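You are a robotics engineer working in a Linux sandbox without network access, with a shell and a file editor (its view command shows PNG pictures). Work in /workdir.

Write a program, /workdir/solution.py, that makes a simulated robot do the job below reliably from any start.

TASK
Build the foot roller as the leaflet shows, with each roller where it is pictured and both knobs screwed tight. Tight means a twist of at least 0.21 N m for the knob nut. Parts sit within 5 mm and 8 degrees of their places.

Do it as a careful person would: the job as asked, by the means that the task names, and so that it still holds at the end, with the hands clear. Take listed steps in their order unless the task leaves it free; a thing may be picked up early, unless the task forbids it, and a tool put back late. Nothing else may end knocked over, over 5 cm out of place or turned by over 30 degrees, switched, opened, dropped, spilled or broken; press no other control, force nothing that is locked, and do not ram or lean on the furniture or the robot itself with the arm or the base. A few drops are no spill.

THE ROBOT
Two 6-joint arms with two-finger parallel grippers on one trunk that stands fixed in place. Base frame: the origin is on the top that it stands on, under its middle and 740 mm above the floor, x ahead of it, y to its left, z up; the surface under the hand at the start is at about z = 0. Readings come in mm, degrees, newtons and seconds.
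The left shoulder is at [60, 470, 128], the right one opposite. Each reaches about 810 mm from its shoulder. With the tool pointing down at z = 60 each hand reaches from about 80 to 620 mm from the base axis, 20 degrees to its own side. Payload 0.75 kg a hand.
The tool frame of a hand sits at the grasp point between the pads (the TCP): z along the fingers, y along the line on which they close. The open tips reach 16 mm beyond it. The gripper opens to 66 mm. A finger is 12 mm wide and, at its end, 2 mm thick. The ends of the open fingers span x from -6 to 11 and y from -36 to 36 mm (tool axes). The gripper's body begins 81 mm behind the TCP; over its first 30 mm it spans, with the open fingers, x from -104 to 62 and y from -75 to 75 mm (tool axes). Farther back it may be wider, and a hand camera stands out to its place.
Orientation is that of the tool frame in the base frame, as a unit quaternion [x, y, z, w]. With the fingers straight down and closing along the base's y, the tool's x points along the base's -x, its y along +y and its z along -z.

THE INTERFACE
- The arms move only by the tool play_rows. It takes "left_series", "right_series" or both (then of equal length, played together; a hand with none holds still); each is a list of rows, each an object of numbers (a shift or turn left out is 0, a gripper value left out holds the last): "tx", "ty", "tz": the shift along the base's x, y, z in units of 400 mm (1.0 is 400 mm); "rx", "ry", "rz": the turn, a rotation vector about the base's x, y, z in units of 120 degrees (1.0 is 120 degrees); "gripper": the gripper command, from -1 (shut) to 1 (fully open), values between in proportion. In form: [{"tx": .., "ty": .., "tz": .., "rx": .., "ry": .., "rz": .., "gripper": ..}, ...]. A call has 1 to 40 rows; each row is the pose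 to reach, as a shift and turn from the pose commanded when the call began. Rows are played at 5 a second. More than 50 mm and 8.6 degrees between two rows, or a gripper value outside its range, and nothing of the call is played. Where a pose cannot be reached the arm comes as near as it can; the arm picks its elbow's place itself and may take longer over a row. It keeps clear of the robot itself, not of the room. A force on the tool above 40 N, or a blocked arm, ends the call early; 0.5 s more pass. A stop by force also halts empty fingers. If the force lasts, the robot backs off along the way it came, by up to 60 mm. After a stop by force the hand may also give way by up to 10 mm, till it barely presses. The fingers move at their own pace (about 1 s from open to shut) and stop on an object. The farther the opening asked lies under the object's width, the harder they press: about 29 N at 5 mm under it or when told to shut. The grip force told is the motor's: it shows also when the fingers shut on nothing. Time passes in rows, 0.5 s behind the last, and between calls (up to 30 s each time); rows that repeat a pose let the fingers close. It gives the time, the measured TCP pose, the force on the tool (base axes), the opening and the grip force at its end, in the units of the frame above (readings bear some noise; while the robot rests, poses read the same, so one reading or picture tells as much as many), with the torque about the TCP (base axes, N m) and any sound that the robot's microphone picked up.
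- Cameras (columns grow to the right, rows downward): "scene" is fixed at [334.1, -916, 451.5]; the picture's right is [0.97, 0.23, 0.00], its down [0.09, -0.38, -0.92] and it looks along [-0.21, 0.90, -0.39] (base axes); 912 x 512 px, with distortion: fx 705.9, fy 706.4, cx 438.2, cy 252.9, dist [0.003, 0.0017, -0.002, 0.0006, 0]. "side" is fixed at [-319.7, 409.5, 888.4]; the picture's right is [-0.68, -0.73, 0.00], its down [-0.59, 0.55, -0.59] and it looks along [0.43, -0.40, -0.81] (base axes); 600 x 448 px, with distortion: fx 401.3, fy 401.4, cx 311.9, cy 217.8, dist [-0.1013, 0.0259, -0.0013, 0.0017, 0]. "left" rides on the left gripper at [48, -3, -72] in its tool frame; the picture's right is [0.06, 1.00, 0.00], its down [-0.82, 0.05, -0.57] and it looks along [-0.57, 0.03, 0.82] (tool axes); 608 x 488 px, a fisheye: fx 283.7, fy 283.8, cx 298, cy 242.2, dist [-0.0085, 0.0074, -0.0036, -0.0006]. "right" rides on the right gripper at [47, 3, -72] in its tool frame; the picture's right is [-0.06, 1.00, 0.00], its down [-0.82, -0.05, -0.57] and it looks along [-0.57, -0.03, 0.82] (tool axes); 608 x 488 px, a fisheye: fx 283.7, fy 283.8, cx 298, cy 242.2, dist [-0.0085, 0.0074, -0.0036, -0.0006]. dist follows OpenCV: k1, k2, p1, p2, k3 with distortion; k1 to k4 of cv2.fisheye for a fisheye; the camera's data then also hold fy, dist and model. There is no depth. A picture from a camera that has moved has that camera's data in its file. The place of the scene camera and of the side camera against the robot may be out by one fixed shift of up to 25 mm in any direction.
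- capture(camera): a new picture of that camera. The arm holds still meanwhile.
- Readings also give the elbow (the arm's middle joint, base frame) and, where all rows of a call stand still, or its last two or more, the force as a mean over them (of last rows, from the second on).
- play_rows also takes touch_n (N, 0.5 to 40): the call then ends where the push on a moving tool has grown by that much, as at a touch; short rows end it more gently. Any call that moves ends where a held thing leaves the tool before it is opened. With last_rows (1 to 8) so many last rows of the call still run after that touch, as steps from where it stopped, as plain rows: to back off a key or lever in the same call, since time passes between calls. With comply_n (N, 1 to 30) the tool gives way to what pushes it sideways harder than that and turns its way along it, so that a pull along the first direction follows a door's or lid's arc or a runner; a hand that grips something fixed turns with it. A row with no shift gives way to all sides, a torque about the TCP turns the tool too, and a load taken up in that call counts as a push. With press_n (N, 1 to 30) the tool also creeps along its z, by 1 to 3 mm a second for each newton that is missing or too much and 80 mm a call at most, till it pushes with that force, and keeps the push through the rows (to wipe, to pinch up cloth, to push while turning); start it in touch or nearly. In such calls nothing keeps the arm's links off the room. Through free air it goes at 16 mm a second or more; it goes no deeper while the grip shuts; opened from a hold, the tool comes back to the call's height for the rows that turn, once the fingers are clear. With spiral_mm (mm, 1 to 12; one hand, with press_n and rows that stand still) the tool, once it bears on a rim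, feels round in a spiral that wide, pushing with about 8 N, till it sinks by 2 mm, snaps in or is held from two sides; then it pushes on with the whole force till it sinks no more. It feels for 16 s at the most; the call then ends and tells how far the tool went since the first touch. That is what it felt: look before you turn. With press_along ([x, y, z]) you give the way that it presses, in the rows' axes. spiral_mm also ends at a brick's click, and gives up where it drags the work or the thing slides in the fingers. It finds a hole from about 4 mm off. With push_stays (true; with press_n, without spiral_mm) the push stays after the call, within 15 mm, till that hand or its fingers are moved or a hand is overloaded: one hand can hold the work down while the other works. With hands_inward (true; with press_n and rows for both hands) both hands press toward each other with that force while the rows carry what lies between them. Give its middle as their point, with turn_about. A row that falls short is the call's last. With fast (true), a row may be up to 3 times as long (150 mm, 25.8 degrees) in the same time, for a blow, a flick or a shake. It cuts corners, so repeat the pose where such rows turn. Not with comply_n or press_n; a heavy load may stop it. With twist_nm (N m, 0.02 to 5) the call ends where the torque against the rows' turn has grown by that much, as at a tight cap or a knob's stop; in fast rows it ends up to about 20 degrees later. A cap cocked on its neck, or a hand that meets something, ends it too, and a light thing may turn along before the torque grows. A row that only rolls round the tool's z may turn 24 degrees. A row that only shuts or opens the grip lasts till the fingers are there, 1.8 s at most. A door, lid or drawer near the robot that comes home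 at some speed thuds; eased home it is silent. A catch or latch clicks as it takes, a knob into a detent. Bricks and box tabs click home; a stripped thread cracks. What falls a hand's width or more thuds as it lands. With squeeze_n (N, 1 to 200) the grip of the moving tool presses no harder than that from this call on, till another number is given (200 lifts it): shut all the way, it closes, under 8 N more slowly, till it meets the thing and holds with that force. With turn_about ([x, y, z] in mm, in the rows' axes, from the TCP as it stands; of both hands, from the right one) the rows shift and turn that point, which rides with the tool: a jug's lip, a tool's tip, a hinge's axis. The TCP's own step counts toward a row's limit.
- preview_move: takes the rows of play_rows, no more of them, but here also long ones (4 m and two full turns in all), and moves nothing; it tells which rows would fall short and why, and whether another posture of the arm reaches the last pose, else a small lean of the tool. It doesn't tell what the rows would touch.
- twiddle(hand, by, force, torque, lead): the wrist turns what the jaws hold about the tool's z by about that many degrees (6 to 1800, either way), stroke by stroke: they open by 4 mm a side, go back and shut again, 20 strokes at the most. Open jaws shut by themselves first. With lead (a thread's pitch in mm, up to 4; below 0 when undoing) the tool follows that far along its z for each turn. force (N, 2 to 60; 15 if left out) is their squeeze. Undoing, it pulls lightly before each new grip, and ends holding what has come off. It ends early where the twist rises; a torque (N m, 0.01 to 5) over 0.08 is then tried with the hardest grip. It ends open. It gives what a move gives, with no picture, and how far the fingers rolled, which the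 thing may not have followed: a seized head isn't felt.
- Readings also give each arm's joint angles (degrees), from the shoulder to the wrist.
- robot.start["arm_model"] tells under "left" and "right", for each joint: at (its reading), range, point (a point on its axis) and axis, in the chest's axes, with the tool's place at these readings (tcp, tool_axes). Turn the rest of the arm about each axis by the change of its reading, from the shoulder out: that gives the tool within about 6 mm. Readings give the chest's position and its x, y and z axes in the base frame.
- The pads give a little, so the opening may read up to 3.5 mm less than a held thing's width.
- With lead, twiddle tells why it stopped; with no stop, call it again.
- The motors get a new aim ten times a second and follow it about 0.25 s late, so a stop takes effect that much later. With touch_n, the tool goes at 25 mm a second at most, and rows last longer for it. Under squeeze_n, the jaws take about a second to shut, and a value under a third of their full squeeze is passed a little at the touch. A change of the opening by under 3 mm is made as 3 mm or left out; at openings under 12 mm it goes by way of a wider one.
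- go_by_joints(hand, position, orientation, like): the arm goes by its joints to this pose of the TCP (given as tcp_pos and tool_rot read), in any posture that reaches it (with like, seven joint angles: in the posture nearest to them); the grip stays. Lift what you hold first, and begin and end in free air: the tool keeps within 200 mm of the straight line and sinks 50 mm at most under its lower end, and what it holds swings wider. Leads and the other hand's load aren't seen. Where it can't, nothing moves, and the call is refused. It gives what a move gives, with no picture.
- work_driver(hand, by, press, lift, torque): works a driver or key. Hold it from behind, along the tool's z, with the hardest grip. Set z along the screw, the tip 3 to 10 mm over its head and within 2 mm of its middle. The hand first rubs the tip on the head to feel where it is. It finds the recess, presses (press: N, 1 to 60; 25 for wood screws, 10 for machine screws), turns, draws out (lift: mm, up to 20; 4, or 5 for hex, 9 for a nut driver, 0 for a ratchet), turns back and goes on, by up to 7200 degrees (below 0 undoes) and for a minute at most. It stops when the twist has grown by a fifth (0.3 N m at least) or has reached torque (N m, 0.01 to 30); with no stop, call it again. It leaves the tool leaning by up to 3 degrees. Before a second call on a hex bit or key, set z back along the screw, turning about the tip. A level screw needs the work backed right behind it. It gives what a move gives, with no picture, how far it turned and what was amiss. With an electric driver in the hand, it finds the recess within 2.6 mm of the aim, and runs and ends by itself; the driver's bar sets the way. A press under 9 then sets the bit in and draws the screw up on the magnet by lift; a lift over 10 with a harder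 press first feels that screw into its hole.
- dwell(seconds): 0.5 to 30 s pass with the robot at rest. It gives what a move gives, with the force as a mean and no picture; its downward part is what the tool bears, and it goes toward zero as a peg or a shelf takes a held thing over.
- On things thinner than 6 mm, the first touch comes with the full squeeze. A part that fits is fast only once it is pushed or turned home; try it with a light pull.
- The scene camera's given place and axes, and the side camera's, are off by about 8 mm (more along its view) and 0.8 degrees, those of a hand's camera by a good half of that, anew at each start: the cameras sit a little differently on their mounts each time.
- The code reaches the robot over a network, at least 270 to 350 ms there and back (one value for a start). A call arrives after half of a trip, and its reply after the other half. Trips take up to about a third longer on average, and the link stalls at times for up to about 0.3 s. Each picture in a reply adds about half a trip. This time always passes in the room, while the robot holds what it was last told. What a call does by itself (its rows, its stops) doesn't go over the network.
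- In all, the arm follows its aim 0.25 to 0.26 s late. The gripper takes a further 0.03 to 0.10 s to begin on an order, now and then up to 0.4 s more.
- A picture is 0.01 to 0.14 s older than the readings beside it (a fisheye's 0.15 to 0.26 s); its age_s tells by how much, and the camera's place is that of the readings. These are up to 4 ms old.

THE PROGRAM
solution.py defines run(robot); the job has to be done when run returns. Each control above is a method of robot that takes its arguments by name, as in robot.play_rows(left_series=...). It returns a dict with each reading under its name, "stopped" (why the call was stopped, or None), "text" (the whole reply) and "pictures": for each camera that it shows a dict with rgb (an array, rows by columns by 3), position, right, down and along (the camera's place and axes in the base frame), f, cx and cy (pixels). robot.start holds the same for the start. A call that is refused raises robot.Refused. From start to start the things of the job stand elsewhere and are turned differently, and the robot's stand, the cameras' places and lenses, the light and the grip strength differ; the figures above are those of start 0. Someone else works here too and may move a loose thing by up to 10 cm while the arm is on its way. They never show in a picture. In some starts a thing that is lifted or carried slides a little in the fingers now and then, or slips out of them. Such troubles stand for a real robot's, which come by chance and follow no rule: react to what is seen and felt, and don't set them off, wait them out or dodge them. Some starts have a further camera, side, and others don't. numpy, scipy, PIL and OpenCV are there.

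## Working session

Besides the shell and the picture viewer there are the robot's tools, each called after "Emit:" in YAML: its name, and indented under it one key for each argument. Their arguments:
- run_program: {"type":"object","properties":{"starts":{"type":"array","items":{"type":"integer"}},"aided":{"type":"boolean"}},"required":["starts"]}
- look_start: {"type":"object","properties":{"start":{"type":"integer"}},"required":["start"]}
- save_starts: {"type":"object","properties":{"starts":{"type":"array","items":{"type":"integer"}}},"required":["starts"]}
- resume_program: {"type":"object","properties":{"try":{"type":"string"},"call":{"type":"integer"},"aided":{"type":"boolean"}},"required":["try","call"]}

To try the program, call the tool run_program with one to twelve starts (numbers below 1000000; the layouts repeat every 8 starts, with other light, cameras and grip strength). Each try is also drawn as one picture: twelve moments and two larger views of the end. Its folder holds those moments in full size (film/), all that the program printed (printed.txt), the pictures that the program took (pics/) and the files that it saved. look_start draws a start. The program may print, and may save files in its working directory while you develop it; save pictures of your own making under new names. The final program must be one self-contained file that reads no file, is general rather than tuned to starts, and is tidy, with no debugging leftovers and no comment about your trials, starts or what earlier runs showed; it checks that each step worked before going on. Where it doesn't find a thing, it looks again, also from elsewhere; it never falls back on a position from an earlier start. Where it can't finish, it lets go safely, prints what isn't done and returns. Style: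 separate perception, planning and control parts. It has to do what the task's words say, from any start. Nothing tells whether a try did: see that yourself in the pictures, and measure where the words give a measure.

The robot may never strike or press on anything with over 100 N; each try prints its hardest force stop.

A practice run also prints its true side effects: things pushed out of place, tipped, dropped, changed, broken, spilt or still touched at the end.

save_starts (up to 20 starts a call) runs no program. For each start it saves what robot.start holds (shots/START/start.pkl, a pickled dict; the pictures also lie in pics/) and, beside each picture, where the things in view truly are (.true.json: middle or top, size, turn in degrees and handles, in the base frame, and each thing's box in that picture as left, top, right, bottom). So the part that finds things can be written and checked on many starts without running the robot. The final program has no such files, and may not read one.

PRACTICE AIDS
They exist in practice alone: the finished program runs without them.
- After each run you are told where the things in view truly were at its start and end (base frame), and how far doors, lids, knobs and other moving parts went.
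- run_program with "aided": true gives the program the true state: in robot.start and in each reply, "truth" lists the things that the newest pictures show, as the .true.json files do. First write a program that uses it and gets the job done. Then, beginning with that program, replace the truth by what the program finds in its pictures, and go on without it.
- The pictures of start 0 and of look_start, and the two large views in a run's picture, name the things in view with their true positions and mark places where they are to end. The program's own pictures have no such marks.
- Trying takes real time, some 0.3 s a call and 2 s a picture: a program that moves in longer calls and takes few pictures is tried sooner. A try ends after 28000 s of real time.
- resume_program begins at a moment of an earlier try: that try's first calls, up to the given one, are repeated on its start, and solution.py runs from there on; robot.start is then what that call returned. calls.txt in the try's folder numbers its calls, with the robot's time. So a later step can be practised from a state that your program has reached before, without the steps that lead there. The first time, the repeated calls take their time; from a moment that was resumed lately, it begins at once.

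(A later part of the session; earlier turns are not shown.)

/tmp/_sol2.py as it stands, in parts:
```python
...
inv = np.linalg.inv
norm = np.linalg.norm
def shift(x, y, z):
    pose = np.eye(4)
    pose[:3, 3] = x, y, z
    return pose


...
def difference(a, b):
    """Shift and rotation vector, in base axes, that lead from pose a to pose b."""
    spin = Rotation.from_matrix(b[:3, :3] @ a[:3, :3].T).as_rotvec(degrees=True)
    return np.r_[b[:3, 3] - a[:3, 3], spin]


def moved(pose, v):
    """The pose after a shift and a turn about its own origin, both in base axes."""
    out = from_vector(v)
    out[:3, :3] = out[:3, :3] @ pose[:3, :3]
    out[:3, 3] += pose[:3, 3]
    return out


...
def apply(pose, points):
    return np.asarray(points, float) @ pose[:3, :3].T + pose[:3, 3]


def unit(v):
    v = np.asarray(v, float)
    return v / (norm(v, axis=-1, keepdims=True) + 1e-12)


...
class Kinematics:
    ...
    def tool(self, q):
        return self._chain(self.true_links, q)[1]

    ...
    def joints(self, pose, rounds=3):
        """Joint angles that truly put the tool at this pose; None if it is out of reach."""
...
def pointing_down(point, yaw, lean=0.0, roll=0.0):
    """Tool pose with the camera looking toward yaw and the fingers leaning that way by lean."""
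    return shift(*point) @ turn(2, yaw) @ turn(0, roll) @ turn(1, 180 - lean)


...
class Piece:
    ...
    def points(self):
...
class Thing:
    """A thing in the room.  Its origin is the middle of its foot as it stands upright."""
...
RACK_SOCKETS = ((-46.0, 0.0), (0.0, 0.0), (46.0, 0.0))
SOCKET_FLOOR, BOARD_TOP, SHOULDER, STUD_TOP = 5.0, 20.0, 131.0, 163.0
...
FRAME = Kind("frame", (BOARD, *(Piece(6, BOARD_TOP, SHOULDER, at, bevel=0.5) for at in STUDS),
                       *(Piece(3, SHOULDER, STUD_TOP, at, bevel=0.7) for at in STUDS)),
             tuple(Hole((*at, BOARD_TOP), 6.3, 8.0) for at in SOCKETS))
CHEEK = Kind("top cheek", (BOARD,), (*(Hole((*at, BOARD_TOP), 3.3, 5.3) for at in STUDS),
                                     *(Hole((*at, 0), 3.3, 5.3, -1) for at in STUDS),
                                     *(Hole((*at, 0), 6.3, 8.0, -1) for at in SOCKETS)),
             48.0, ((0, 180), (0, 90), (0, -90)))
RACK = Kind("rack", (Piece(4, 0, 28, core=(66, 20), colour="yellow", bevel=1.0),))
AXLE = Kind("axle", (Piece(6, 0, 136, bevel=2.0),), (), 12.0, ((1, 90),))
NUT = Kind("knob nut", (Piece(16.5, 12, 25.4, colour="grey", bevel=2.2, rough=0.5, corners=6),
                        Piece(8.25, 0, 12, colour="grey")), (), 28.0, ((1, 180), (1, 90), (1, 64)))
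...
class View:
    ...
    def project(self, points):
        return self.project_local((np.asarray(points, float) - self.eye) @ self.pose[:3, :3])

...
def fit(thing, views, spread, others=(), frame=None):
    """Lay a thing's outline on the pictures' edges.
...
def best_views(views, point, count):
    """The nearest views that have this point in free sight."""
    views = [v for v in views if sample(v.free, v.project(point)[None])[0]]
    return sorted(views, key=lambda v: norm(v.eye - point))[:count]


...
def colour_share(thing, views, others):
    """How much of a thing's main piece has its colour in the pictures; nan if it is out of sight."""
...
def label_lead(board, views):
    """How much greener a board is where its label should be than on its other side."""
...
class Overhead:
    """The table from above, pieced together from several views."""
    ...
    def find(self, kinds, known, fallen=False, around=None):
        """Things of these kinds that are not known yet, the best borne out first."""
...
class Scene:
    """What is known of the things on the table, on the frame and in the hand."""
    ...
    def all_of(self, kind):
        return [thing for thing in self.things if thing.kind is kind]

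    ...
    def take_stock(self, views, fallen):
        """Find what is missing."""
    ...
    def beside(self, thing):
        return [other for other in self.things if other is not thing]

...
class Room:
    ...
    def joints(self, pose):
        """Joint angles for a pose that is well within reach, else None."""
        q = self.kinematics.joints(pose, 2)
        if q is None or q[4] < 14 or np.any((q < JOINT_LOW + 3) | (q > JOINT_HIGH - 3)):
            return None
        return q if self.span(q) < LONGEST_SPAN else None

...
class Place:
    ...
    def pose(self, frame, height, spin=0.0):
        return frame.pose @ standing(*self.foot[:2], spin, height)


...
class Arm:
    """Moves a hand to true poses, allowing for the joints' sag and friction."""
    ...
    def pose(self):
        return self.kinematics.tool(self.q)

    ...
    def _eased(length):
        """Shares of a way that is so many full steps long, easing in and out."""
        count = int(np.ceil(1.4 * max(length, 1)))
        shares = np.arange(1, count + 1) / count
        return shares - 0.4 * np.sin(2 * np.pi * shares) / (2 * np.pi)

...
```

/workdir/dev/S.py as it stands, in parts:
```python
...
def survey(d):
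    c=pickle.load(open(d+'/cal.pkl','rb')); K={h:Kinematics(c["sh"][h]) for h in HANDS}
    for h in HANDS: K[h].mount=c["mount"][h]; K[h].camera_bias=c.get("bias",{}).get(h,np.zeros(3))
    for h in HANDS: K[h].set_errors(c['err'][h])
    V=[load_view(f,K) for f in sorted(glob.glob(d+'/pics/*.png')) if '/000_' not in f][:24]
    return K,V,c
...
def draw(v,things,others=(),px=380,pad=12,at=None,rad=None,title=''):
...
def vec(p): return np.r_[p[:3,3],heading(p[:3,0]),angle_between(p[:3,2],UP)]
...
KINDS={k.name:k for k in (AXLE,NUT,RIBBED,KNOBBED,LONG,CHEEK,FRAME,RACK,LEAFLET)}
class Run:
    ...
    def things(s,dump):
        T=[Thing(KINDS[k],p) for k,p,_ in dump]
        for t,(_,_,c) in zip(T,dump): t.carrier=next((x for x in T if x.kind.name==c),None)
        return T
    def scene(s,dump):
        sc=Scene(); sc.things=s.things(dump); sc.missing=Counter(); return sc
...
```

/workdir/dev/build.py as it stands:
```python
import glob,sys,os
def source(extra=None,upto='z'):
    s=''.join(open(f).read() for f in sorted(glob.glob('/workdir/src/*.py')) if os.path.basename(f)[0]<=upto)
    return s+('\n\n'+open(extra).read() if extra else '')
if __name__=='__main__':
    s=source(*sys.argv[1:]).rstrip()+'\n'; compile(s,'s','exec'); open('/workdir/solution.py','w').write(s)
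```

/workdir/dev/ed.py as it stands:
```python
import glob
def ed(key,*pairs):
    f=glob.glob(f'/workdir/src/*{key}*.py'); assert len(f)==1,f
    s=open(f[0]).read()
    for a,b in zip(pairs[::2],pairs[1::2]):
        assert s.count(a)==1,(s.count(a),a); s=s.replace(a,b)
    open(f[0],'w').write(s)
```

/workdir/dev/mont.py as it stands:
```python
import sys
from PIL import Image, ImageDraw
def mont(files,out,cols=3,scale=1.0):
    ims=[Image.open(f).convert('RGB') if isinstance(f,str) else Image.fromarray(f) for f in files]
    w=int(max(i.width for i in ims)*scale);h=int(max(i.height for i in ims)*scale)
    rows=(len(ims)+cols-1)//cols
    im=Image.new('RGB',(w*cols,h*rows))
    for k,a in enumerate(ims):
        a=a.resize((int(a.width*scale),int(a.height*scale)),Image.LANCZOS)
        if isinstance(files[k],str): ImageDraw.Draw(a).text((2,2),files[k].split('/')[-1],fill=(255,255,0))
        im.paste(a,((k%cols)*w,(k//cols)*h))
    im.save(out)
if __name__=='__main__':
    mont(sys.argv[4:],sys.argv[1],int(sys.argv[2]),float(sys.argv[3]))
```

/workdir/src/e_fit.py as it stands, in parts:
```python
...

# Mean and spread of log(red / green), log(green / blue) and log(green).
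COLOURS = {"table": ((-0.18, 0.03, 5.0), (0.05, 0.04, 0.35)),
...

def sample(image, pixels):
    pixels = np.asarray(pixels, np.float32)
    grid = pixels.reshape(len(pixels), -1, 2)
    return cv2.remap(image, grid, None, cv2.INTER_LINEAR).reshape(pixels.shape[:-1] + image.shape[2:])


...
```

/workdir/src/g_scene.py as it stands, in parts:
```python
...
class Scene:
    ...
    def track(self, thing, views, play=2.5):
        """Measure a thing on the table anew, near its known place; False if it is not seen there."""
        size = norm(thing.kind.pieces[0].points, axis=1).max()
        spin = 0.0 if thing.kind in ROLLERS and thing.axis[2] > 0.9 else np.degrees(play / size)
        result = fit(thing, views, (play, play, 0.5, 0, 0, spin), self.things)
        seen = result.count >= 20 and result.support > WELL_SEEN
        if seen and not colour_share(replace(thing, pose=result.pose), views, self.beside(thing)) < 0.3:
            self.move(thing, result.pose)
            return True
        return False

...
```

```bash
cd /workdir/dev; python3 - <<'E'
import re
from ed import ed
s=open('../src/e_fit.py').read()
a=s.index('# Mean and spread of log'); b=s.index('def sample(')
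s=s[:a]+'''# Colours pale from shade to glare.  Each is given, at these levels of log(green), by log(red / green),
# log(green / blue) and how common that level is for it; last comes the scatter of the two ratios.
LEVELS = (4.0, 4.7, 5.05, 5.3, 5.55)
COLOURS = {
    "table": ((-0.17, -0.19, -0.19, -0.19, -0.14), (0.05, 0.04, 0.03, 0.01, 0), (0.1, 0.7, 1, 1, 0.3), 0.047),
    "wood": ((0.24, 0.15, 0.13, 0.1, 0.02), (0.43, 0.29, 0.26, 0.22, 0.1), (0.1, 0.3, 0.6, 1, 2), 0.065),
    "yellow": ((0.33, 0.29, 0.25, 0.19, 0.1), (0.7, 0.65, 0.62, 0.56, 0.4), (0.2, 0.6, 1, 1, 0.3), 0.085),
    "brown": ((0.32, 0.33, 0.24, 0.14, 0.06), (0.25, 0.22, 0.15, 0.08, 0.03), (1, 1, 0.7, 0.2, 0.02), 0.075),
    "red": ((0.72, 0.66, 0.48, 0.31, 0.1), (0.35, 0.3, 0.17, 0.11, 0.05), (1, 1, 0.5, 0.2, 0.01), 0.09),
    "grey": ((-0.03, -0.01, 0, 0, 0), (0, -0.01, 0, 0, 0), (1, 1, 0.4, 0.05, 0.01), 0.05),
    "steel": ((0, 0, 0, 0, 0), (0, 0, 0.01, 0.01, 0), (0.02, 0.1, 0.6, 1, 1), 0.055),
    "green": ((-0.85, -0.75, -0.5, -0.4, -0.4), (0.3, 0.3, 0.2, 0.2, 0.2), (0.5, 0.4, 0.05, 0, 0), 0.15)}


def likeness(rgb):
    """For each pixel, the share that each known colour has in explaining it."""
    red, green, blue = np.moveaxis(np.log(np.asarray(rgb, np.float32) + 8), -1, 0)
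    shares = []
    for *curves, scatter in COLOURS.values():
        reddish, yellowish, common = (np.interp(green, LEVELS, curve) for curve in curves)
        miss = (red - green - reddish) ** 2 + (green - blue - yellowish) ** 2
        shares.append(common / np.square(np.square(1 + miss / (6 * scatter ** 2))))
    return dict(zip(COLOURS, shares / np.sum(shares, axis=0)))


'''+s[b:]
open('../src/e_fit.py','w').write(s)
ed('g_scene','self.beside(thing)) < 0.3','self.beside(thing)) < 0.2')
E
cat > evalfind.py <<'E'
from S import *
_c=Overhead.confirm; LOG=[]
def c(s,t,k): r=_c(s,t,k); LOG.append((r,t)); return r
Overhead.confirm=c
for d in sys.argv[1:]:
    K,V,_=survey('/workdir/runs/'+d); sc=Scene(); LOG.clear(); t0=time.time(); sc.take_stock(V,False)
    good=[(round(r,2),t.kind.name) for r,t in LOG if t in sc.things]; bad=[(round(r,2),t.kind.name,round(min(norm(t.middle-o.middle) for o in sc.things))) for r,t in LOG if t not in sc.things and not any(o.kind is t.kind and norm(o.foot-t.foot)<25 for o in sc.things)]
    print(d,round(time.time()-t0),[k.name for k in +sc.missing],[(float(a),b) for a,b in sorted(good)[:2]],[(float(a),b,c) for a,b,c in sorted(bad)[-3:]],'label',[round(float(label_lead(sc.all_of(k)[0],V)),2) for k in (FRAME,CHEEK)],flush=True)
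E
python3 evalfind.py 013_start0 013_start1 013_start3 013_start5 009_start2 & python3 evalfind.py 009_start12 009_start13 009_start14 009_start15; wait; for s in 0 1; do grep -B4 CRASH ../runs/013_start$s/out.txt; done
```

```text
009_start12 10 [] [(0.66, 'knob nut'), (0.66, 'knob nut')] [(0.51, 'top cheek', 102), (0.6, 'top cheek', 72), (0.68, 'top cheek', 72)] label [0.23, 0.12]
013_start0 10 [] [(0.64, 'knob nut'), (0.65, 'knob nut')] [(0.58, 'leaflet', 173), (0.63, 'top cheek', 71), (0.74, 'top cheek', 72)] label [0.35, 0.22]
009_start13 9 [] [(0.68, 'rack'), (0.73, 'knob nut')] [(0.57, 'leaflet', 27), (0.57, 'leaflet', 45), (0.71, 'top cheek', 72)] label [0.49, 0.17]
013_start1 8 [] [(0.64, 'knob nut'), (0.66, 'knob nut')] [(0.55, 'leaflet', 40), (0.65, 'top cheek', 72), (0.82, 'top cheek', 72)] label [0.56, 0.4]
009_start14 10 [] [(0.71, 'knob nut'), (0.72, 'rack')] [(0.57, 'leaflet', 66), (0.58, 'top cheek', 71), (0.81, 'top cheek', 72)] label [0.75, 0.35]
013_start3 10 [] [(0.63, 'knob nut'), (0.68, 'knob nut')] [(0.56, 'top cheek', 72), (0.6, 'leaflet', 49), (0.67, 'top cheek', 72)] label [0.2, -0.04]
009_start15 10 [] [(0.68, 'knob nut'), (0.69, 'rack')] [(0.62, 'leaflet', 76), (0.67, 'top cheek', 72), (0.79, 'top cheek', 72)] label [0.38, 0.24]
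013_start5 10 [] [(0.68, 'knob nut'), (0.68, 'knob nut')] [(0.53, 'leaflet', 63), (0.56, 'top cheek', 71), (0.74, 'top cheek', 71)] label [0.47, 0.23]
009_start2 9 [] [(0.64, 'knob nut'), (0.69, 'knob nut')] [(0.5, 'leaflet', 209), (0.51, 'leaflet', 210), (0.64, 'top cheek', 72)] label [0.7, 0.31]
#239 543s    track frame ok 0.76/136 [170.7 -22.0   0.3 -96.2   0.0] d [ 0.3  0.4 -0.1] err[-2.3  0.0 -0.2] ttilt 0 tyaw -96
#239 543s FILL ribbed roller of step 4
#239 543s  pick ribbed roller right [ 10.0 141.6  21.1 -75.0 158.0] cost 3.3
#242 549s    track ribbed roller ok 0.84/78 [  9.9 141.9   0.2   0.0   0.0] d [-0.1  0.2  0.2] err[-0.1  0.9 -0.3] ttilt 0 tyaw -88
#243 549s CRASH Traceback (most recent call last):
#228 500s    track frame ok 0.79/226 [191.5  19.5   0.6 -87.0   0.0] d [ 0.0  1.0 -0.2] err[2.5 3.5 0.1] ttilt 0 tyaw -87
#228 500s FILL knobbed roller of step 4
#228 500s  pick knobbed roller left [   0.4 -146.7   21.7   90.0  158.0] cost 3.6
#232 517s    track knobbed roller ok 0.58/79 [   0.3 -146.7    0.7    0.0    0.0] d [-0.0  0.0  0.1] err[2.3 2.3 0.2] ttilt 0 tyaw -118
#233 517s CRASH Traceback (most recent call last):
```

```bash
cd /workdir/dev; python3 - <<'E'
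from S import *
r=Run('013_start0'); m=r.c['moves'][-1]; print(m[0],m[1],m[5]); K=r.K[m[1]]; q=m[5]
start=K.tool(q); goal=pointing_down((9.9,141.9,57),105,22); way=difference(start,goal); print(vec(start),way)
for s in Arm._eased(norm(way[:3])/25): print(K.joints(moved(start,way*s)))
ims=[]
for d in ('013_start3','009_start12','013_start5'):
    K,V,_=survey('/workdir/runs/'+d); sc=Scene(); sc.take_stock(V,False); b=sc.all_of(CHEEK)[0]; row=[]
    for sd in (-1,1):
        P=apply(b.pose,[(x,24*sd,10) for x in (-12,0,12)])
        F=best_views([v for v in V if sd*unit(v.eye-P[1])@b.pose[:3,1]>.15],P[1],5)
        for v in F:
            L=np.log(sample(v.rgb,v.project(P))+8.); print(d,sd,round(sd*unit(v.eye-P[1])@b.pose[:3,1],2),np.c_[L[:,0]-L[:,1],L[:,1]-L[:,2],L[:,1]].ravel())
            if sd<0: row.append(draw(v,[b],px=280,at=P[1],rad=40))
    ims.append(np.hstack((row+[row[0]*0]*5)[:5]))
cv2.imwrite('/tmp/m.png',np.vstack(ims)[...,::-1])
E
```

```text
241 right [94.4  42.26 36.41  3.   77.58 -4.41]
[  8.65 142.71 181.81 -75.45 157.84] [   1.25   -0.81 -124.81   -0.11   -0.21    0.38]
[94.4  41.43 40.19  3.04 74.66 -4.7 ]
[94.4  40.74 44.57  3.11 71.   -5.08]
[94.4  40.43 49.37  3.23 66.56 -5.56]
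[94.39 40.67 53.65  3.38 62.08 -6.08]
[94.39 41.31 56.75  3.54 58.39 -6.54]
[94.39 41.99 58.66  3.68 55.83 -6.87]
[94.39 42.57 59.86  3.78 54.08 -7.11]
013_start3 -1 0.31 [-0.07  0.27  4.52 -0.05  0.29  4.48 -0.05  0.33  4.49]
013_start3 -1 0.22 [-0.06  0.25  4.64  0.    0.27  4.62  0.    0.27  4.66]
013_start3 -1 0.45 [-0.27  0.34  4.29 -0.28  0.34  4.29 -0.27  0.34  4.28]
013_start3 -1 0.62 [-0.35  0.35  4.32 -0.3   0.34  4.29 -0.34  0.36  4.29]
013_start3 -1 0.17 [-0.02  0.18  5.   -0.03  0.19  4.98 -0.01  0.2   5.  ]
009_start12 -1 0.27 [-0.15  0.29  4.75 -0.18  0.29  4.72  0.    0.    2.08]
009_start12 -1 0.38 [-0.16  0.34  4.38 -0.16  0.34  4.38 -0.19  0.34  4.38]
009_start12 -1 0.2 [-0.04  0.2   4.95 -0.02  0.22  4.97 -0.02  0.21  4.96]
009_start12 -1 0.34 [-0.16  0.29  4.55 -0.15  0.3   4.52 -0.17  0.33  4.57]
009_start12 -1 0.52 [-0.33  0.34  4.45 -0.26  0.34  4.47 -0.36  0.34  4.45]
013_start5 -1 0.22 [-0.04  0.23  4.75 -0.02  0.25  4.74 -0.03  0.23  4.8 ]
013_start5 -1 0.5 [-0.33  0.28  4.7  -0.35  0.27  4.71 -0.31  0.28  4.66]
013_start5 -1 0.63 [-0.44  0.3   4.5  -0.45  0.31  4.49 -0.44  0.31  4.53]
013_start5 -1 0.69 [-0.52  0.28  4.6  -0.57  0.28  4.62 -0.53  0.29  4.64]
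013_start5 -1 0.3 [-0.12  0.23  4.92 -0.16  0.24  4.88 -0.11  0.25  4.93]
```

View /tmp/m.png

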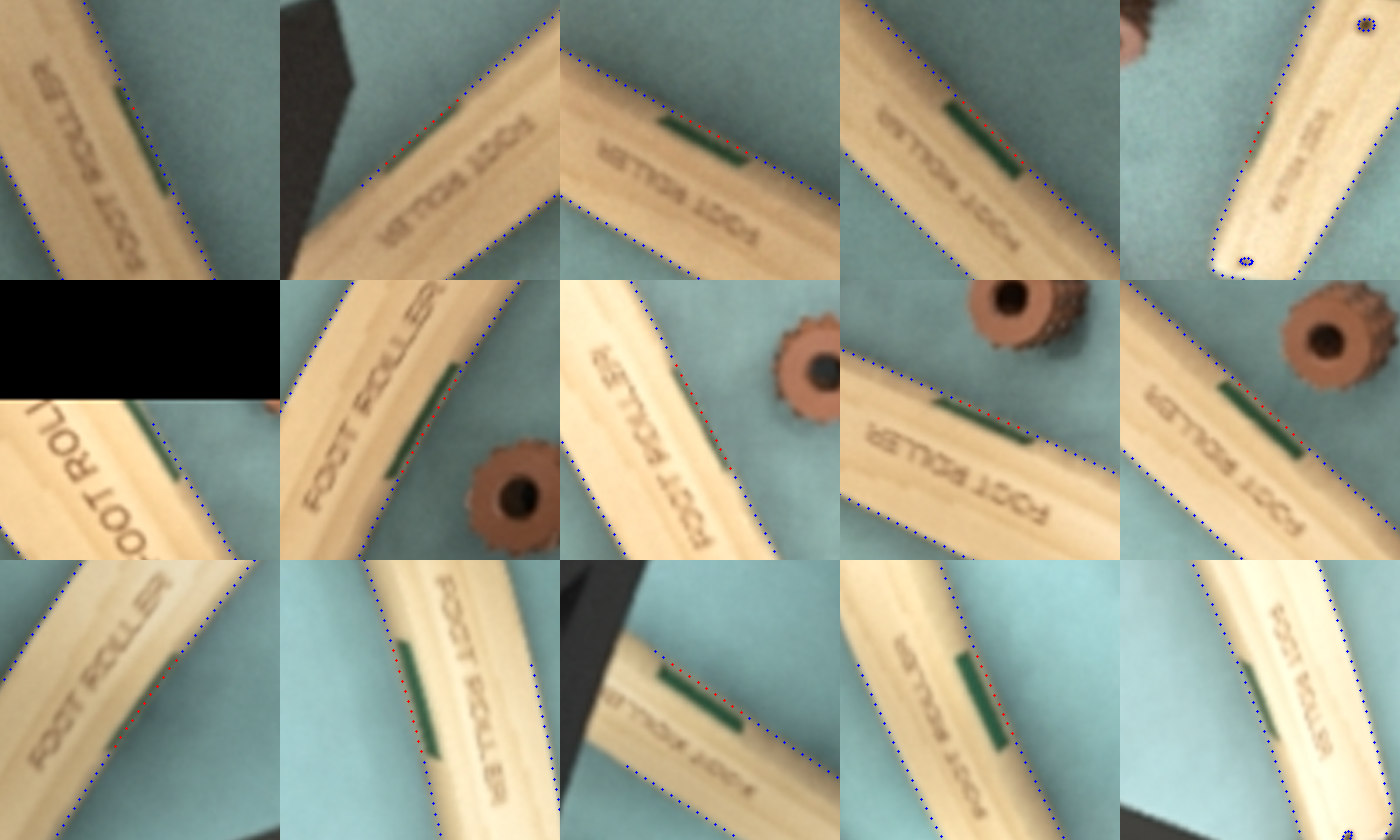

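```bash
cd /workdir/dev; python3 - <<'E'
from ed import ed
ed('e_fit',''' 0.055),
    "green": ((-0.85, -0.75, -0.5, -0.4, -0.4), (0.3, 0.3, 0.2, 0.2, 0.2), (0.5, 0.4, 0.05, 0, 0), 0.15)}''',''' 0.055)}''')
ed('f_find','''        points = apply(board.pose, [(x, 24 * side, 10) for x in (-12, 0, 12)])
        facing = [v for v in views if side * unit(v.eye - points[1]) @ board.pose[:3, 1] > 0.15]
        shares = [likeness(sample(v.rgb, v.project(points))) for v in best_views(facing, points[1], 5)]
        sides.append(np.mean([share["green"] + share["table"] for share in shares] or [0.5]))
    return sides[0] - sides[1]
''','''        points = apply(board.pose, [(x, 24 * side, 10) for x in (0, -12, -6, 12, -45, -35, 35, 45)])
        facing = [v for v in views if side * unit(v.eye - points[0]) @ board.pose[:3, 1] > 0.2]
        drops = []
        for view in best_views(facing, points[0], 5):
            red, green, _ = np.log(sample(view.rgb, view.project(points)).T + 8.0)
            drops.append(np.median((red - green)[4:]) - np.median((red - green)[:4]))
        sides.append(np.clip(np.median(drops) / 0.2, 0, 1) if drops else 0.5)
    return sides[0] - sides[1]
''','(0.15 * label_lead','(0.1 * label_lead')
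ed('g_scene','''        for thing in overhead.find(+self.missing, self.things, fallen):
            self.things.append(thing)
            self.missing[thing.kind] -= 1
            if thing.kind is RACK:
                self.things += [Thing(AXLE, thing.pose @ shift(*at, SOCKET_FLOOR), thing) for at in RACK_SOCKETS]
''','''        for wanted in (self.missing & Counter([FRAME]), self.missing - Counter([FRAME])):
            for thing in overhead.find(wanted, self.things, fallen):
                self.things.append(thing)
                self.missing[thing.kind] -= 1
                for at in RACK_SOCKETS * (thing.kind is RACK):
                    self.things.append(Thing(AXLE, thing.pose @ shift(*at, SOCKET_FLOOR), thing))

    def fit_whole(self, stand, views, spread):
        """Fit a thing together with what it carries."""
        pieces, others = list(stand.kind.pieces), []
        for thing in self.beside(stand):
            if thing.carrier is stand and thing.kind is not NUT:
                x, y, z = apply(inv(stand.pose), thing.top) - (0, 0, thing.kind.height)
                pieces += [replace(piece, centre=(x, y), low=piece.low + z, high=piece.high + z,
                                   rough=piece.rough + 0.4) for piece in thing.kind.pieces]
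            else:
                others.append(thing)
        return fit(Thing(replace(stand.kind, pieces=tuple(pieces)), stand.pose), views, spread, others)
''','''result = fit(thing, views, (play, play, 0.5, 0, 0, spin), self.things)''','''result = self.fit_whole(thing, views, (play, play, 0.5, 0, 0, spin))''',
'''result = fit(stand, best_views(views, stand.foot, 6), (play, play, 0, 0, 0, play / 2), self.things)''','''result = self.fit_whole(stand, best_views(views, stand.foot, 6), (play, play, 0, 0, 0, play / 2))''',
'''result = fit(thing, near, (2, 2, 0.5, 0, 0, 1), self.things)''','''result = self.fit_whole(thing, near, (2, 2, 0.5, 0, 0, 1))''')
E
cat > evalframe.py <<'E'
from S import *
for d in sys.argv[1:]:
    r=Run(d)
    for f in r.fits:
        if f['tag']=='track' and f['kind'] in('frame','rack'):
            v=r.view(f['n']); sc=r.scene(f['scene']); t=sc.all_of(KINDS[f['kind']])[0]; t0=time.time(); x=sc.fit_whole(t,[v],(2.5,2.5,.5,0,0,1.2))
            print(d,f['n'],v.hand[0],f['kind'],f"{f['support']:.2f} -> {x.support:.2f}/{x.count}",vec(f['pose'])[:4].round(1),vec(x.pose)[:4].round(1),round(time.time()-t0,2),round(colour_share(t,[v],sc.things),2))
E
python3 evalframe.py 013_start3 > /tmp/a & python3 evalfind.py 013_start3 009_start12 009_start13; wait; cat /tmp/a
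```

```text
013_start3 10 [] [(0.64, 'knob nut'), (0.68, 'knob nut')] [(0.51, 'frame', 72), (0.53, 'leaflet', 49), (0.6, 'leaflet', 49)] label [0.66, 0.5]
009_start12 9 [] [(0.66, 'knob nut'), (0.68, 'knob nut')] [(0.49, 'top cheek', 102), (0.5, 'frame', 72), (0.54, 'top cheek', 68)] label [0.8, 0.5]
009_start13 9 [] [(0.68, 'rack'), (0.73, 'knob nut')] [(0.54, 'leaflet', 28), (0.57, 'leaflet', 27), (0.57, 'leaflet', 45)] label [1.0, 0.5]
013_start3 59 l rack 0.72 -> 0.72/313 [342.6 220.5  -1.3  60.2] [342.9 220.8  -1.2  60.2] 0.06 0.74
013_start3 61 l rack 0.59 -> 0.67/302 [342.2 221.   -1.3  60. ] [342.1 220.7  -0.6  60.3] 0.05 0.8
013_start3 70 l frame 0.79 -> 0.79/150 [ 160.6    9.5    1.3 -109.9] [ 160.6    9.5    1.3 -109.9] 0.03 0.9
013_start3 72 l frame 0.74 -> 0.74/228 [ 160.7    9.4    0.9 -109.8] [ 160.7    9.4    0.9 -109.8] 0.05 0.92
013_start3 85 l frame 0.75 -> 0.69/263 [ 160.8    9.4    0.8 -109.8] [ 160.9    9.6    0.7 -109.9] 0.05 0.9
013_start3 88 l rack 0.78 -> 0.76/254 [343.3 222.   -1.5  60.5] [343.2 221.9  -1.3  60.5] 0.05 0.78
013_start3 90 l rack 0.71 -> 0.73/248 [342.8 222.   -1.3  60.3] [342.5 221.7  -1.   60.5] 0.05 0.58
013_start3 99 l frame 0.80 -> 0.75/228 [ 160.6    9.2    0.9 -110.1] [ 160.6    9.4    0.7 -110.1] 0.05 nan
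013_start3 101 l frame 0.78 -> 0.75/271 [ 160.9    9.3    0.8 -110.1] [ 160.9    9.3    0.7 -110.1] 0.06 0.94
013_start3 114 l frame 0.78 -> 0.71/313 [ 160.5    9.3    0.9 -110.1] [ 160.6    9.5    0.7 -110.1] 0.05 nan
013_start3 117 l rack 0.82 -> 0.83/182 [343.4 221.7  -1.6  60.6] [343.5 221.8  -1.6  60.6] 0.03 1.0
013_start3 119 l rack 0.77 -> 0.79/174 [343.  222.   -1.4  60.4] [342.8 221.8  -1.5  60.3] 0.03 0.72
013_start3 127 l frame 0.74 -> 0.70/323 [ 160.9    9.4    1.  -110. ] [ 160.8    9.4    0.7 -110. ] 0.05 0.94
013_start3 129 l frame 0.73 -> 0.70/342 [ 160.8    9.6    0.9 -110.2] [ 160.8    9.5    1.  -110.2] 0.06 0.93
013_start3 140 l frame 0.74 -> 0.69/343 [ 160.7    9.4    0.8 -110. ] [ 160.7    9.4    0.7 -110. ] 0.06 0.92
013_start3 153 l frame 0.68 -> 0.66/269 [ 161.     9.1    0.3 -109.9] [ 161.     9.     0.3 -109.9] 0.05 0.81
013_start3 165 l frame 0.70 -> 0.69/467 [ 160.8    9.3    0.7 -109.9] [ 160.8    9.3    0.5 -109.9] 0.06 0.77
013_start3 178 l frame 0.81 -> 0.72/167 [ 160.9    9.9    1.1 -110. ] [ 160.8    9.6    0.9 -110.1] 0.04 0.86
013_start3 190 l frame 0.70 -> 0.69/400 [ 160.7    9.5    1.  -109.8] [ 160.9    9.7    0.8 -109.9] 0.06 nan
013_start3 205 r frame 0.67 -> 0.69/261 [ 161.2   10.4    0.4 -110.3] [ 161.2   10.4    0.5 -110.3] 0.06 0.77
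013_start3 216 r frame 0.68 -> 0.68/480 [ 161.    10.3    0.5 -110.4] [ 161.    10.3    0.4 -110.3] 0.07 0.68
013_start3 230 r frame 0.68 -> 0.68/165 [ 160.2   10.5    0.5 -110.6] [ 160.3   10.4    0.6 -110.6] 0.05 0.63
013_start3 242 r frame 0.67 -> 0.64/282 [ 160.3   10.5    0.1 -110.6] [ 160.3   10.2    0.1 -110.6] 0.07 nan
013_start3 257 l frame 0.75 -> 0.74/177 [ 159.6    9.    -0.1 -109.7] [ 160.3    8.8   -0.  -110.1] 0.05 0.71
013_start3 270 l frame 0.73 -> 0.57/280 [ 159.9    8.4   -0.3 -109.7] [ 158.8    9.4   -0.  -108.9] 0.07 nan
013_start3 283 l frame 0.67 -> 0.63/234 [ 160.1    8.3   -0.2 -109.8] [ 160.8    9.7    0.2 -109.8] 0.07 0.69
013_start3 296 l frame 0.62 -> 0.52/523 [ 160.7    9.1    0.3 -110. ] [ 160.5    9.     0.2 -109.9] 0.08 0.45
013_start3 311 r frame 0.53 -> 0.54/325 [ 161.    10.2    0.  -110. ] [ 160.8   10.3   -0.2 -110.1] 0.07 nan
013_start3 328 r frame 0.64 -> 0.56/545 [ 161.1   10.1    0.3 -110.2] [ 161.1   10.5    0.3 -110.1] 0.08 nan
013_start3 340 r frame 0.64 -> 0.54/225 [ 159.9    7.5    0.2 -110.5] [ 160.5    9.4   -0.1 -110.5] 0.07 0.71
013_start3 351 r frame 0.64 -> 0.57/490 [ 160.9   10.4    0.  -110.2] [ 160.6   10.5   -0.3 -110.1] 0.09 0.33
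013_start3 364 r frame 0.72 -> 0.60/173 [ 160.2   10.9   -0.  -110.6] [ 159.7   11.1    0.  -110.8] 0.06 nan
013_start3 375 r frame 0.66 -> 0.64/320 [ 160.    11.1   -0.3 -110.9] [ 159.7   10.9   -0.1 -111. ] 0.09 nan
013_start3 390 l frame 0.73 -> 0.66/223 [ 160.4    9.    -0.6 -109.7] [ 160.6    8.7   -0.7 -109.8] 0.08 nan
013_start3 401 l frame 0.72 -> 0.65/389 [ 159.6    9.1   -0.6 -109.2] [ 159.4   10.     0.1 -109. ] 0.09 nan
013_start3 415 r frame 0.65 -> 0.71/164 [ 160.4   11.3   -0.5 -110.2] [ 159.9   10.9   -0.1 -110.5] 0.06 nan
013_start3 429 r frame 0.65 -> 0.72/179 [ 160.4   11.3   -0.5 -110.2] [ 161.    11.8    0.2 -110.4] 0.07 nan
013_start3 444 l frame 0.62 -> 0.71/156 [ 160.2   11.5   -0.8 -110.6] [ 161.2   11.4   -0.4 -110.2] 0.06 nan
```

```bash
cd /workdir/runs; for s in 0 1 3 5; do echo == $s; grep -E "FILL|move miss" 013_start$s/out.txt | awk '/FILL/{n=$4" "$5; k=0} /move miss/{k++; printf "%s %s", (k==1? "\n" n : ""), substr($0,index($0,"["),index($0,"foot")-index($0,"["))}' | sed -E 's/ +/ /g' | cut -c1-200; echo; done; grep -c "settle False" 013_start*/out.txt;  grep -c "settle True" 013_start*/out.txt
```

```text
== 0

right axle [ 0.8 0.3 -0.4 0.2 0.1 0.2] F [-0.5 -1.5 0.4] [ 0.2 0.4 0.2 0.0 0.1 -0.1] F [ 1.9 -4.7 0.0] 
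middle axle [ 0.8 -0.8 -0.6 -0.1 0.2 0.0] F [-0.1 -0.9 1.4] [-0.1 -0.8 0.1 -0.1 -0.2 -0.1] F [ 1.6 -3.5 -0.2] 
left axle [ 0.5 -0.0 0.8 0.1 0.3 0.2] F [0.1 0.3 1.8] [0.3 0.1 0.4 0.1 0.2 0.2] F [ 0.2 -0.9 1.4] 
ribbed roller [-0.6 1.7 -1.8 0.2 0.3 0.0] F [ 0.3 -0.7 1.8] [-1.4 0.7 -1.3 0.7 0.3 -0.3] F [-0.2 -0.3 1.7] 
long roller [-0.3 -0.3 0.7 0.1 0.0 0.1] F [0.2 0.9 2.3] [-1.4 -0.0 0.8 0.3 -0.0 -0.0] F [0.5 0.0 0.9] 
knobbed roller [-0.3 1.1 0.2 -0.2 0.0 0.4] F [ 0.2 -0.6 1.5] [ 1.2 -0.0 1.3 0.0 0.0 0.2] F [ 0.5 -0.4 1.1] 
knobbed roller [-0.2 0.2 -0.4 -0.1 0.1 -0.3] F [-0.4 1.1 1.8] [ 1.4 0.0 0.3 -0.1 -0.0 -0.6] F [0.8 0.3 1.3] 

== 1

right axle [0.9 0.4 0.3 0.1 0.2 0.1] F [-0.3 -0.6 0.1] [ 0.5 -0.0 -0.4 0.2 0.2 0.2] F [ 0.1 1.5 -0.5] 
middle axle [ 0.2 -0.8 0.8 -0.0 -0.1 -0.1] F [0.4 0.0 1.5] [-0.1 -0.5 -0.2 -0.0 -0.1 -0.1] F [ 0.0 -0.6 1.4] 
left axle [ 0.8 0.4 0.7 -0.4 0.2 0.1] F [ 0.6 -0.5 0.8] [ 0.2 -0.4 1.6 -0.1 -0.1 0.1] F [ 1.6 -0.2 1.0] 
ribbed roller [ 1.1 -0.7 3.7 -0.3 -0.2 0.0] F [ 0.2 -0.5 1.2] [-1.7 -0.5 5.1 -0.7 -0.2 -0.0] F [ 0.7 -0.5 0.7] 
long roller [ 0.6 -0.7 -0.4 0.1 -0.2 0.0] F [-0.7 -0.5 0.6] [ 1.4 -0.8 1.3 -0.3 -0.1 -0.3] F [0.5 0.1 1.5] 
knobbed roller [-0.3 1.9 1.0 0.5 0.1 -0.1] F [ 0.2 -1.5 0.2] [ 0.1 2.7 1.7 0.7 0.2 -0.0] F [ 0.8 -0.9 0.3] 

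== 3

right axle [ 0.0 0.9 -1.9 -0.3 0.0 0.4] F [ 0.9 -1.3 1.3] [ 0.0 0.7 -0.2 -0.3 0.0 0.6] F [-1.0 2.3 -0.3] 
middle axle [ 0.2 0.1 2.2 0.0 -0.3 -0.1] F [-0.3 -0.5 1.4] [ 0.5 0.2 2.6 0.1 -0.1 0.0] F [-0.8 -1.4 0.3] 
left axle [ 0.2 0.7 -0.3 0.1 -0.0 0.1] F [1.0 0.7 0.8] [-0.3 0.4 -0.9 0.0 -0.1 -0.3] F [0.6 1.6 5.2] 
ribbed roller [ 0.1 0.3 1.5 -0.2 -0.2 -0.0] F [0.6 0.9 1.5] [-0.2 0.7 1.1 -0.2 0.1 -0.4] F [ 0.7 -0.2 1.1] 
long roller [-1.8 1.7 0.4 0.1 0.2 -0.2] F [-0.9 -0.5 0.7] [ 1.2 1.0 1.1 0.1 -0.0 -0.1] F [ 0.8 -0.1 0.9] 
knobbed roller [-0.1 0.3 1.5 -0.1 0.0 0.2] F [-0.4 0.5 1.0] [ 0.2 1.0 1.7 -0.1 -0.0 0.2] F [0.2 0.6 0.8] 
knobbed roller [ 0.1 0.5 -1.3 0.3 0.2 -0.2] F [-0.6 2.3 1.5] [-1.7 1.4 0.1 -0.2 0.2 0.1] F [-1.1 -0.3 1.1] 
ribbed roller [-0.9 1.9 -1.2 0.2 0.2 -0.2] F [ 0.1 -0.1 0.8] [-1.2 1.2 -2.6 0.0 0.1 -0.3] F [ 1.5 -0.9 1.1] 
ribbed roller [ 0.0 0.8 0.0 -0.1 0.0 0.1] F [ 0.6 -0.7 1.1] [-1.0 0.5 1.5 -0.3 0.1 0.2] F [ 1.1 -0.2 1.7] 
long roller [ 0.6 0.6 2.6 0.1 -0.1 -0.3] F [0.3 0.7 1.4] [-0.6 1.5 3.3 0.3 -0.2 0.0] F [-0.2 0.5 1.4] 
knobbed roller [-0.4 0.9 1.0 -0.3 -0.1 -0.0] F [-1.5 0.2 0.8] [-0.3 1.4 -0.9 -0.1 0.2 -0.2] F [-0.9 0.5 1.1] 
knobbed roller [ 0.5 -0.5 -2.9 0.0 -0.1 0.1] F [1.0 0.5 0.8] [ 0.9 0.3 1.2 0.3 -0.2 -0.1] F [0.7 0.5 1.6] 
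ribbed roller [0.2 0.5 1.4 0.1 0.1 0.0] F [-0.6 0.9 1.3] [0.1 0.9 0.5 0.0 0.0 0.1] F [-0.1 -0.7 1.9] 
top cheek [-0.5 -0.4 1.4 -0.0 0.1 -0.2] F [0.2 1.0 0.4] [ 0.2 0.1 2.3 -0.1 -0.1 -0.1] F [-1.0 -1.9 2.2] 
left knob [ 0.0 0.0 0.9 -0.0 0.0 -0.2] F [ 0.0 -0.3 9.0] 

== 5

right axle [-1.4 0.3 2.3 0.1 -0.0 0.3] F [0.9 0.6 1.7] [-0.5 0.3 1.0 -0.2 -0.0 0.0] F [-0.3 0.3 0.9] 
middle axle [ 0.2 -0.8 0.7 -0.3 0.3 -0.1] F [0.2 0.5 1.0] [ 0.2 -0.9 1.3 -0.3 0.1 -0.1] F [0.6 0.9 0.3] 
left axle [-0.4 0.6 -1.1 -0.0 -0.2 -0.3] F [-0.1 0.7 0.3] [-0.4 0.3 -0.1 0.0 -0.0 -0.3] F [ 0.6 2.5 -1.5] 
ribbed roller [ 0.9 1.6 -0.4 0.1 0.1 -0.1] F [0.9 0.5 1.5] [-0.1 1.1 0.7 0.0 0.0 0.0] F [-0.1 -0.2 1.8] 
long roller [-0.2 0.3 -0.9 0.0 0.1 -0.0] F [ 0.8 -0.3 -0.1] [-0.2 -0.1 -1.1 0.0 0.0 -0.1] F [0.4 0.9 1.2] 
knobbed roller [ 0.2 -0.5 0.5 0.2 0.0 0.1] F [ 0.5 -0.9 1.0] [ 1.2 0.4 0.7 0.2 0.1 -0.3] F [-0.1 -0.7 1.4] 
knobbed roller [0.2 1.0 1.0 0.3 0.1 0.1] F [ 1.1 -0.6 2.2] [ 1.8 1.3 1.0 0.2 -0.0 -0.0] F [ 0.0 -0.4 0.8] 
ribbed roller [ 1.7 -1.6 -2.2 -0.3 0.1 -0.1] F [ 0.1 -0.3 0.5] [ 0.6 -0.6 -1.5 -0.6 0.2 -0.0] F [0.4 1.0 0.6] 
ribbed roller [ 0.1 0.2 -0.2 -0.0 0.0 -0.1] F [-0.3 0.6 1.5] [ 0.5 -0.0 0.5 -0.0 -0.2 -0.3] F [0.3 0.7 0.9] 
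long roller [-0.4 0.9 0.1 0.3 -0.0 -0.3] F [ 0.6 -0.8 0.9] [-0.6 0.6 0.3 -0.0 0.3 0.0] F [ 0.2 -0.9 1.2] 
knobbed roller [ 0.2 -0.2 1.6 0.0 -0.1 -0.0] F [-0.9 0.0 1.1] [ 1.0 0.1 1.6 -0.0 0.0 -0.1] F [-0.1 -1.7 1.0] 
knobbed roller [-1.1 -0.5 2.8 -0.0 0.1 -0.0] F [-0.6 -0.7 1.5] [-1.8 0.4 2.6 -0.0 0.1 -0.3] F [-0.2 -0.4 1.1] 

013_start0/out.txt:0
013_start1/out.txt:3
013_start3/out.txt:0
013_start5/out.txt:1
013_start0/out.txt:21
013_start1/out.txt:16
013_start3/out.txt:45
013_start5/out.txt:36
```

```bash
cd /workdir; ls; wc -l src/*.py dev/*.py; ls runs | tail -30
```

```text
dev
pics
runs
shots
solution.py
src
start0
   210 src/a_geometry.py
   156 src/b_parts.py
   101 src/c_camera.py
   129 src/d_calib.py
   186 src/e_fit.py
   136 src/f_find.py
   134 src/g_scene.py
   307 src/h_plan.py
   154 src/m_arm.py
   309 src/p_job.py
    80 dev/S.py
     6 dev/build.py
    28 dev/colours.py
     7 dev/ed.py
     8 dev/evalfind.py
     7 dev/evalframe.py
     9 dev/evalheld.py
    27 dev/exp_guard.py
    26 dev/exp_head.py
    21 dev/fit0.py
    37 dev/fit1.py
    22 dev/fr0.py
    16 dev/fr1.py
    12 dev/fr2.py
    10 dev/guard.py
    33 dev/kin0.py
    35 dev/lib0.py
    14 dev/mont.py
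    15 dev/plot.py
    91 dev/sfm0.py
    17 dev/t_cal.py
    16 dev/t_intr.py
    69 dev/wrap.py
  2428 total
002_start0
003_start0
003_start4
004_start10
004_start13
004_start2
004_start5
005_start0
006_start0
007_start0
008_start0
009_start0
009_start1
009_start12
009_start13
009_start14
009_start15
009_start2
009_start3
010_start0
010_start3
011_start0
011_start3
012_start0
013_start0
013_start1
013_start3
013_start5
```

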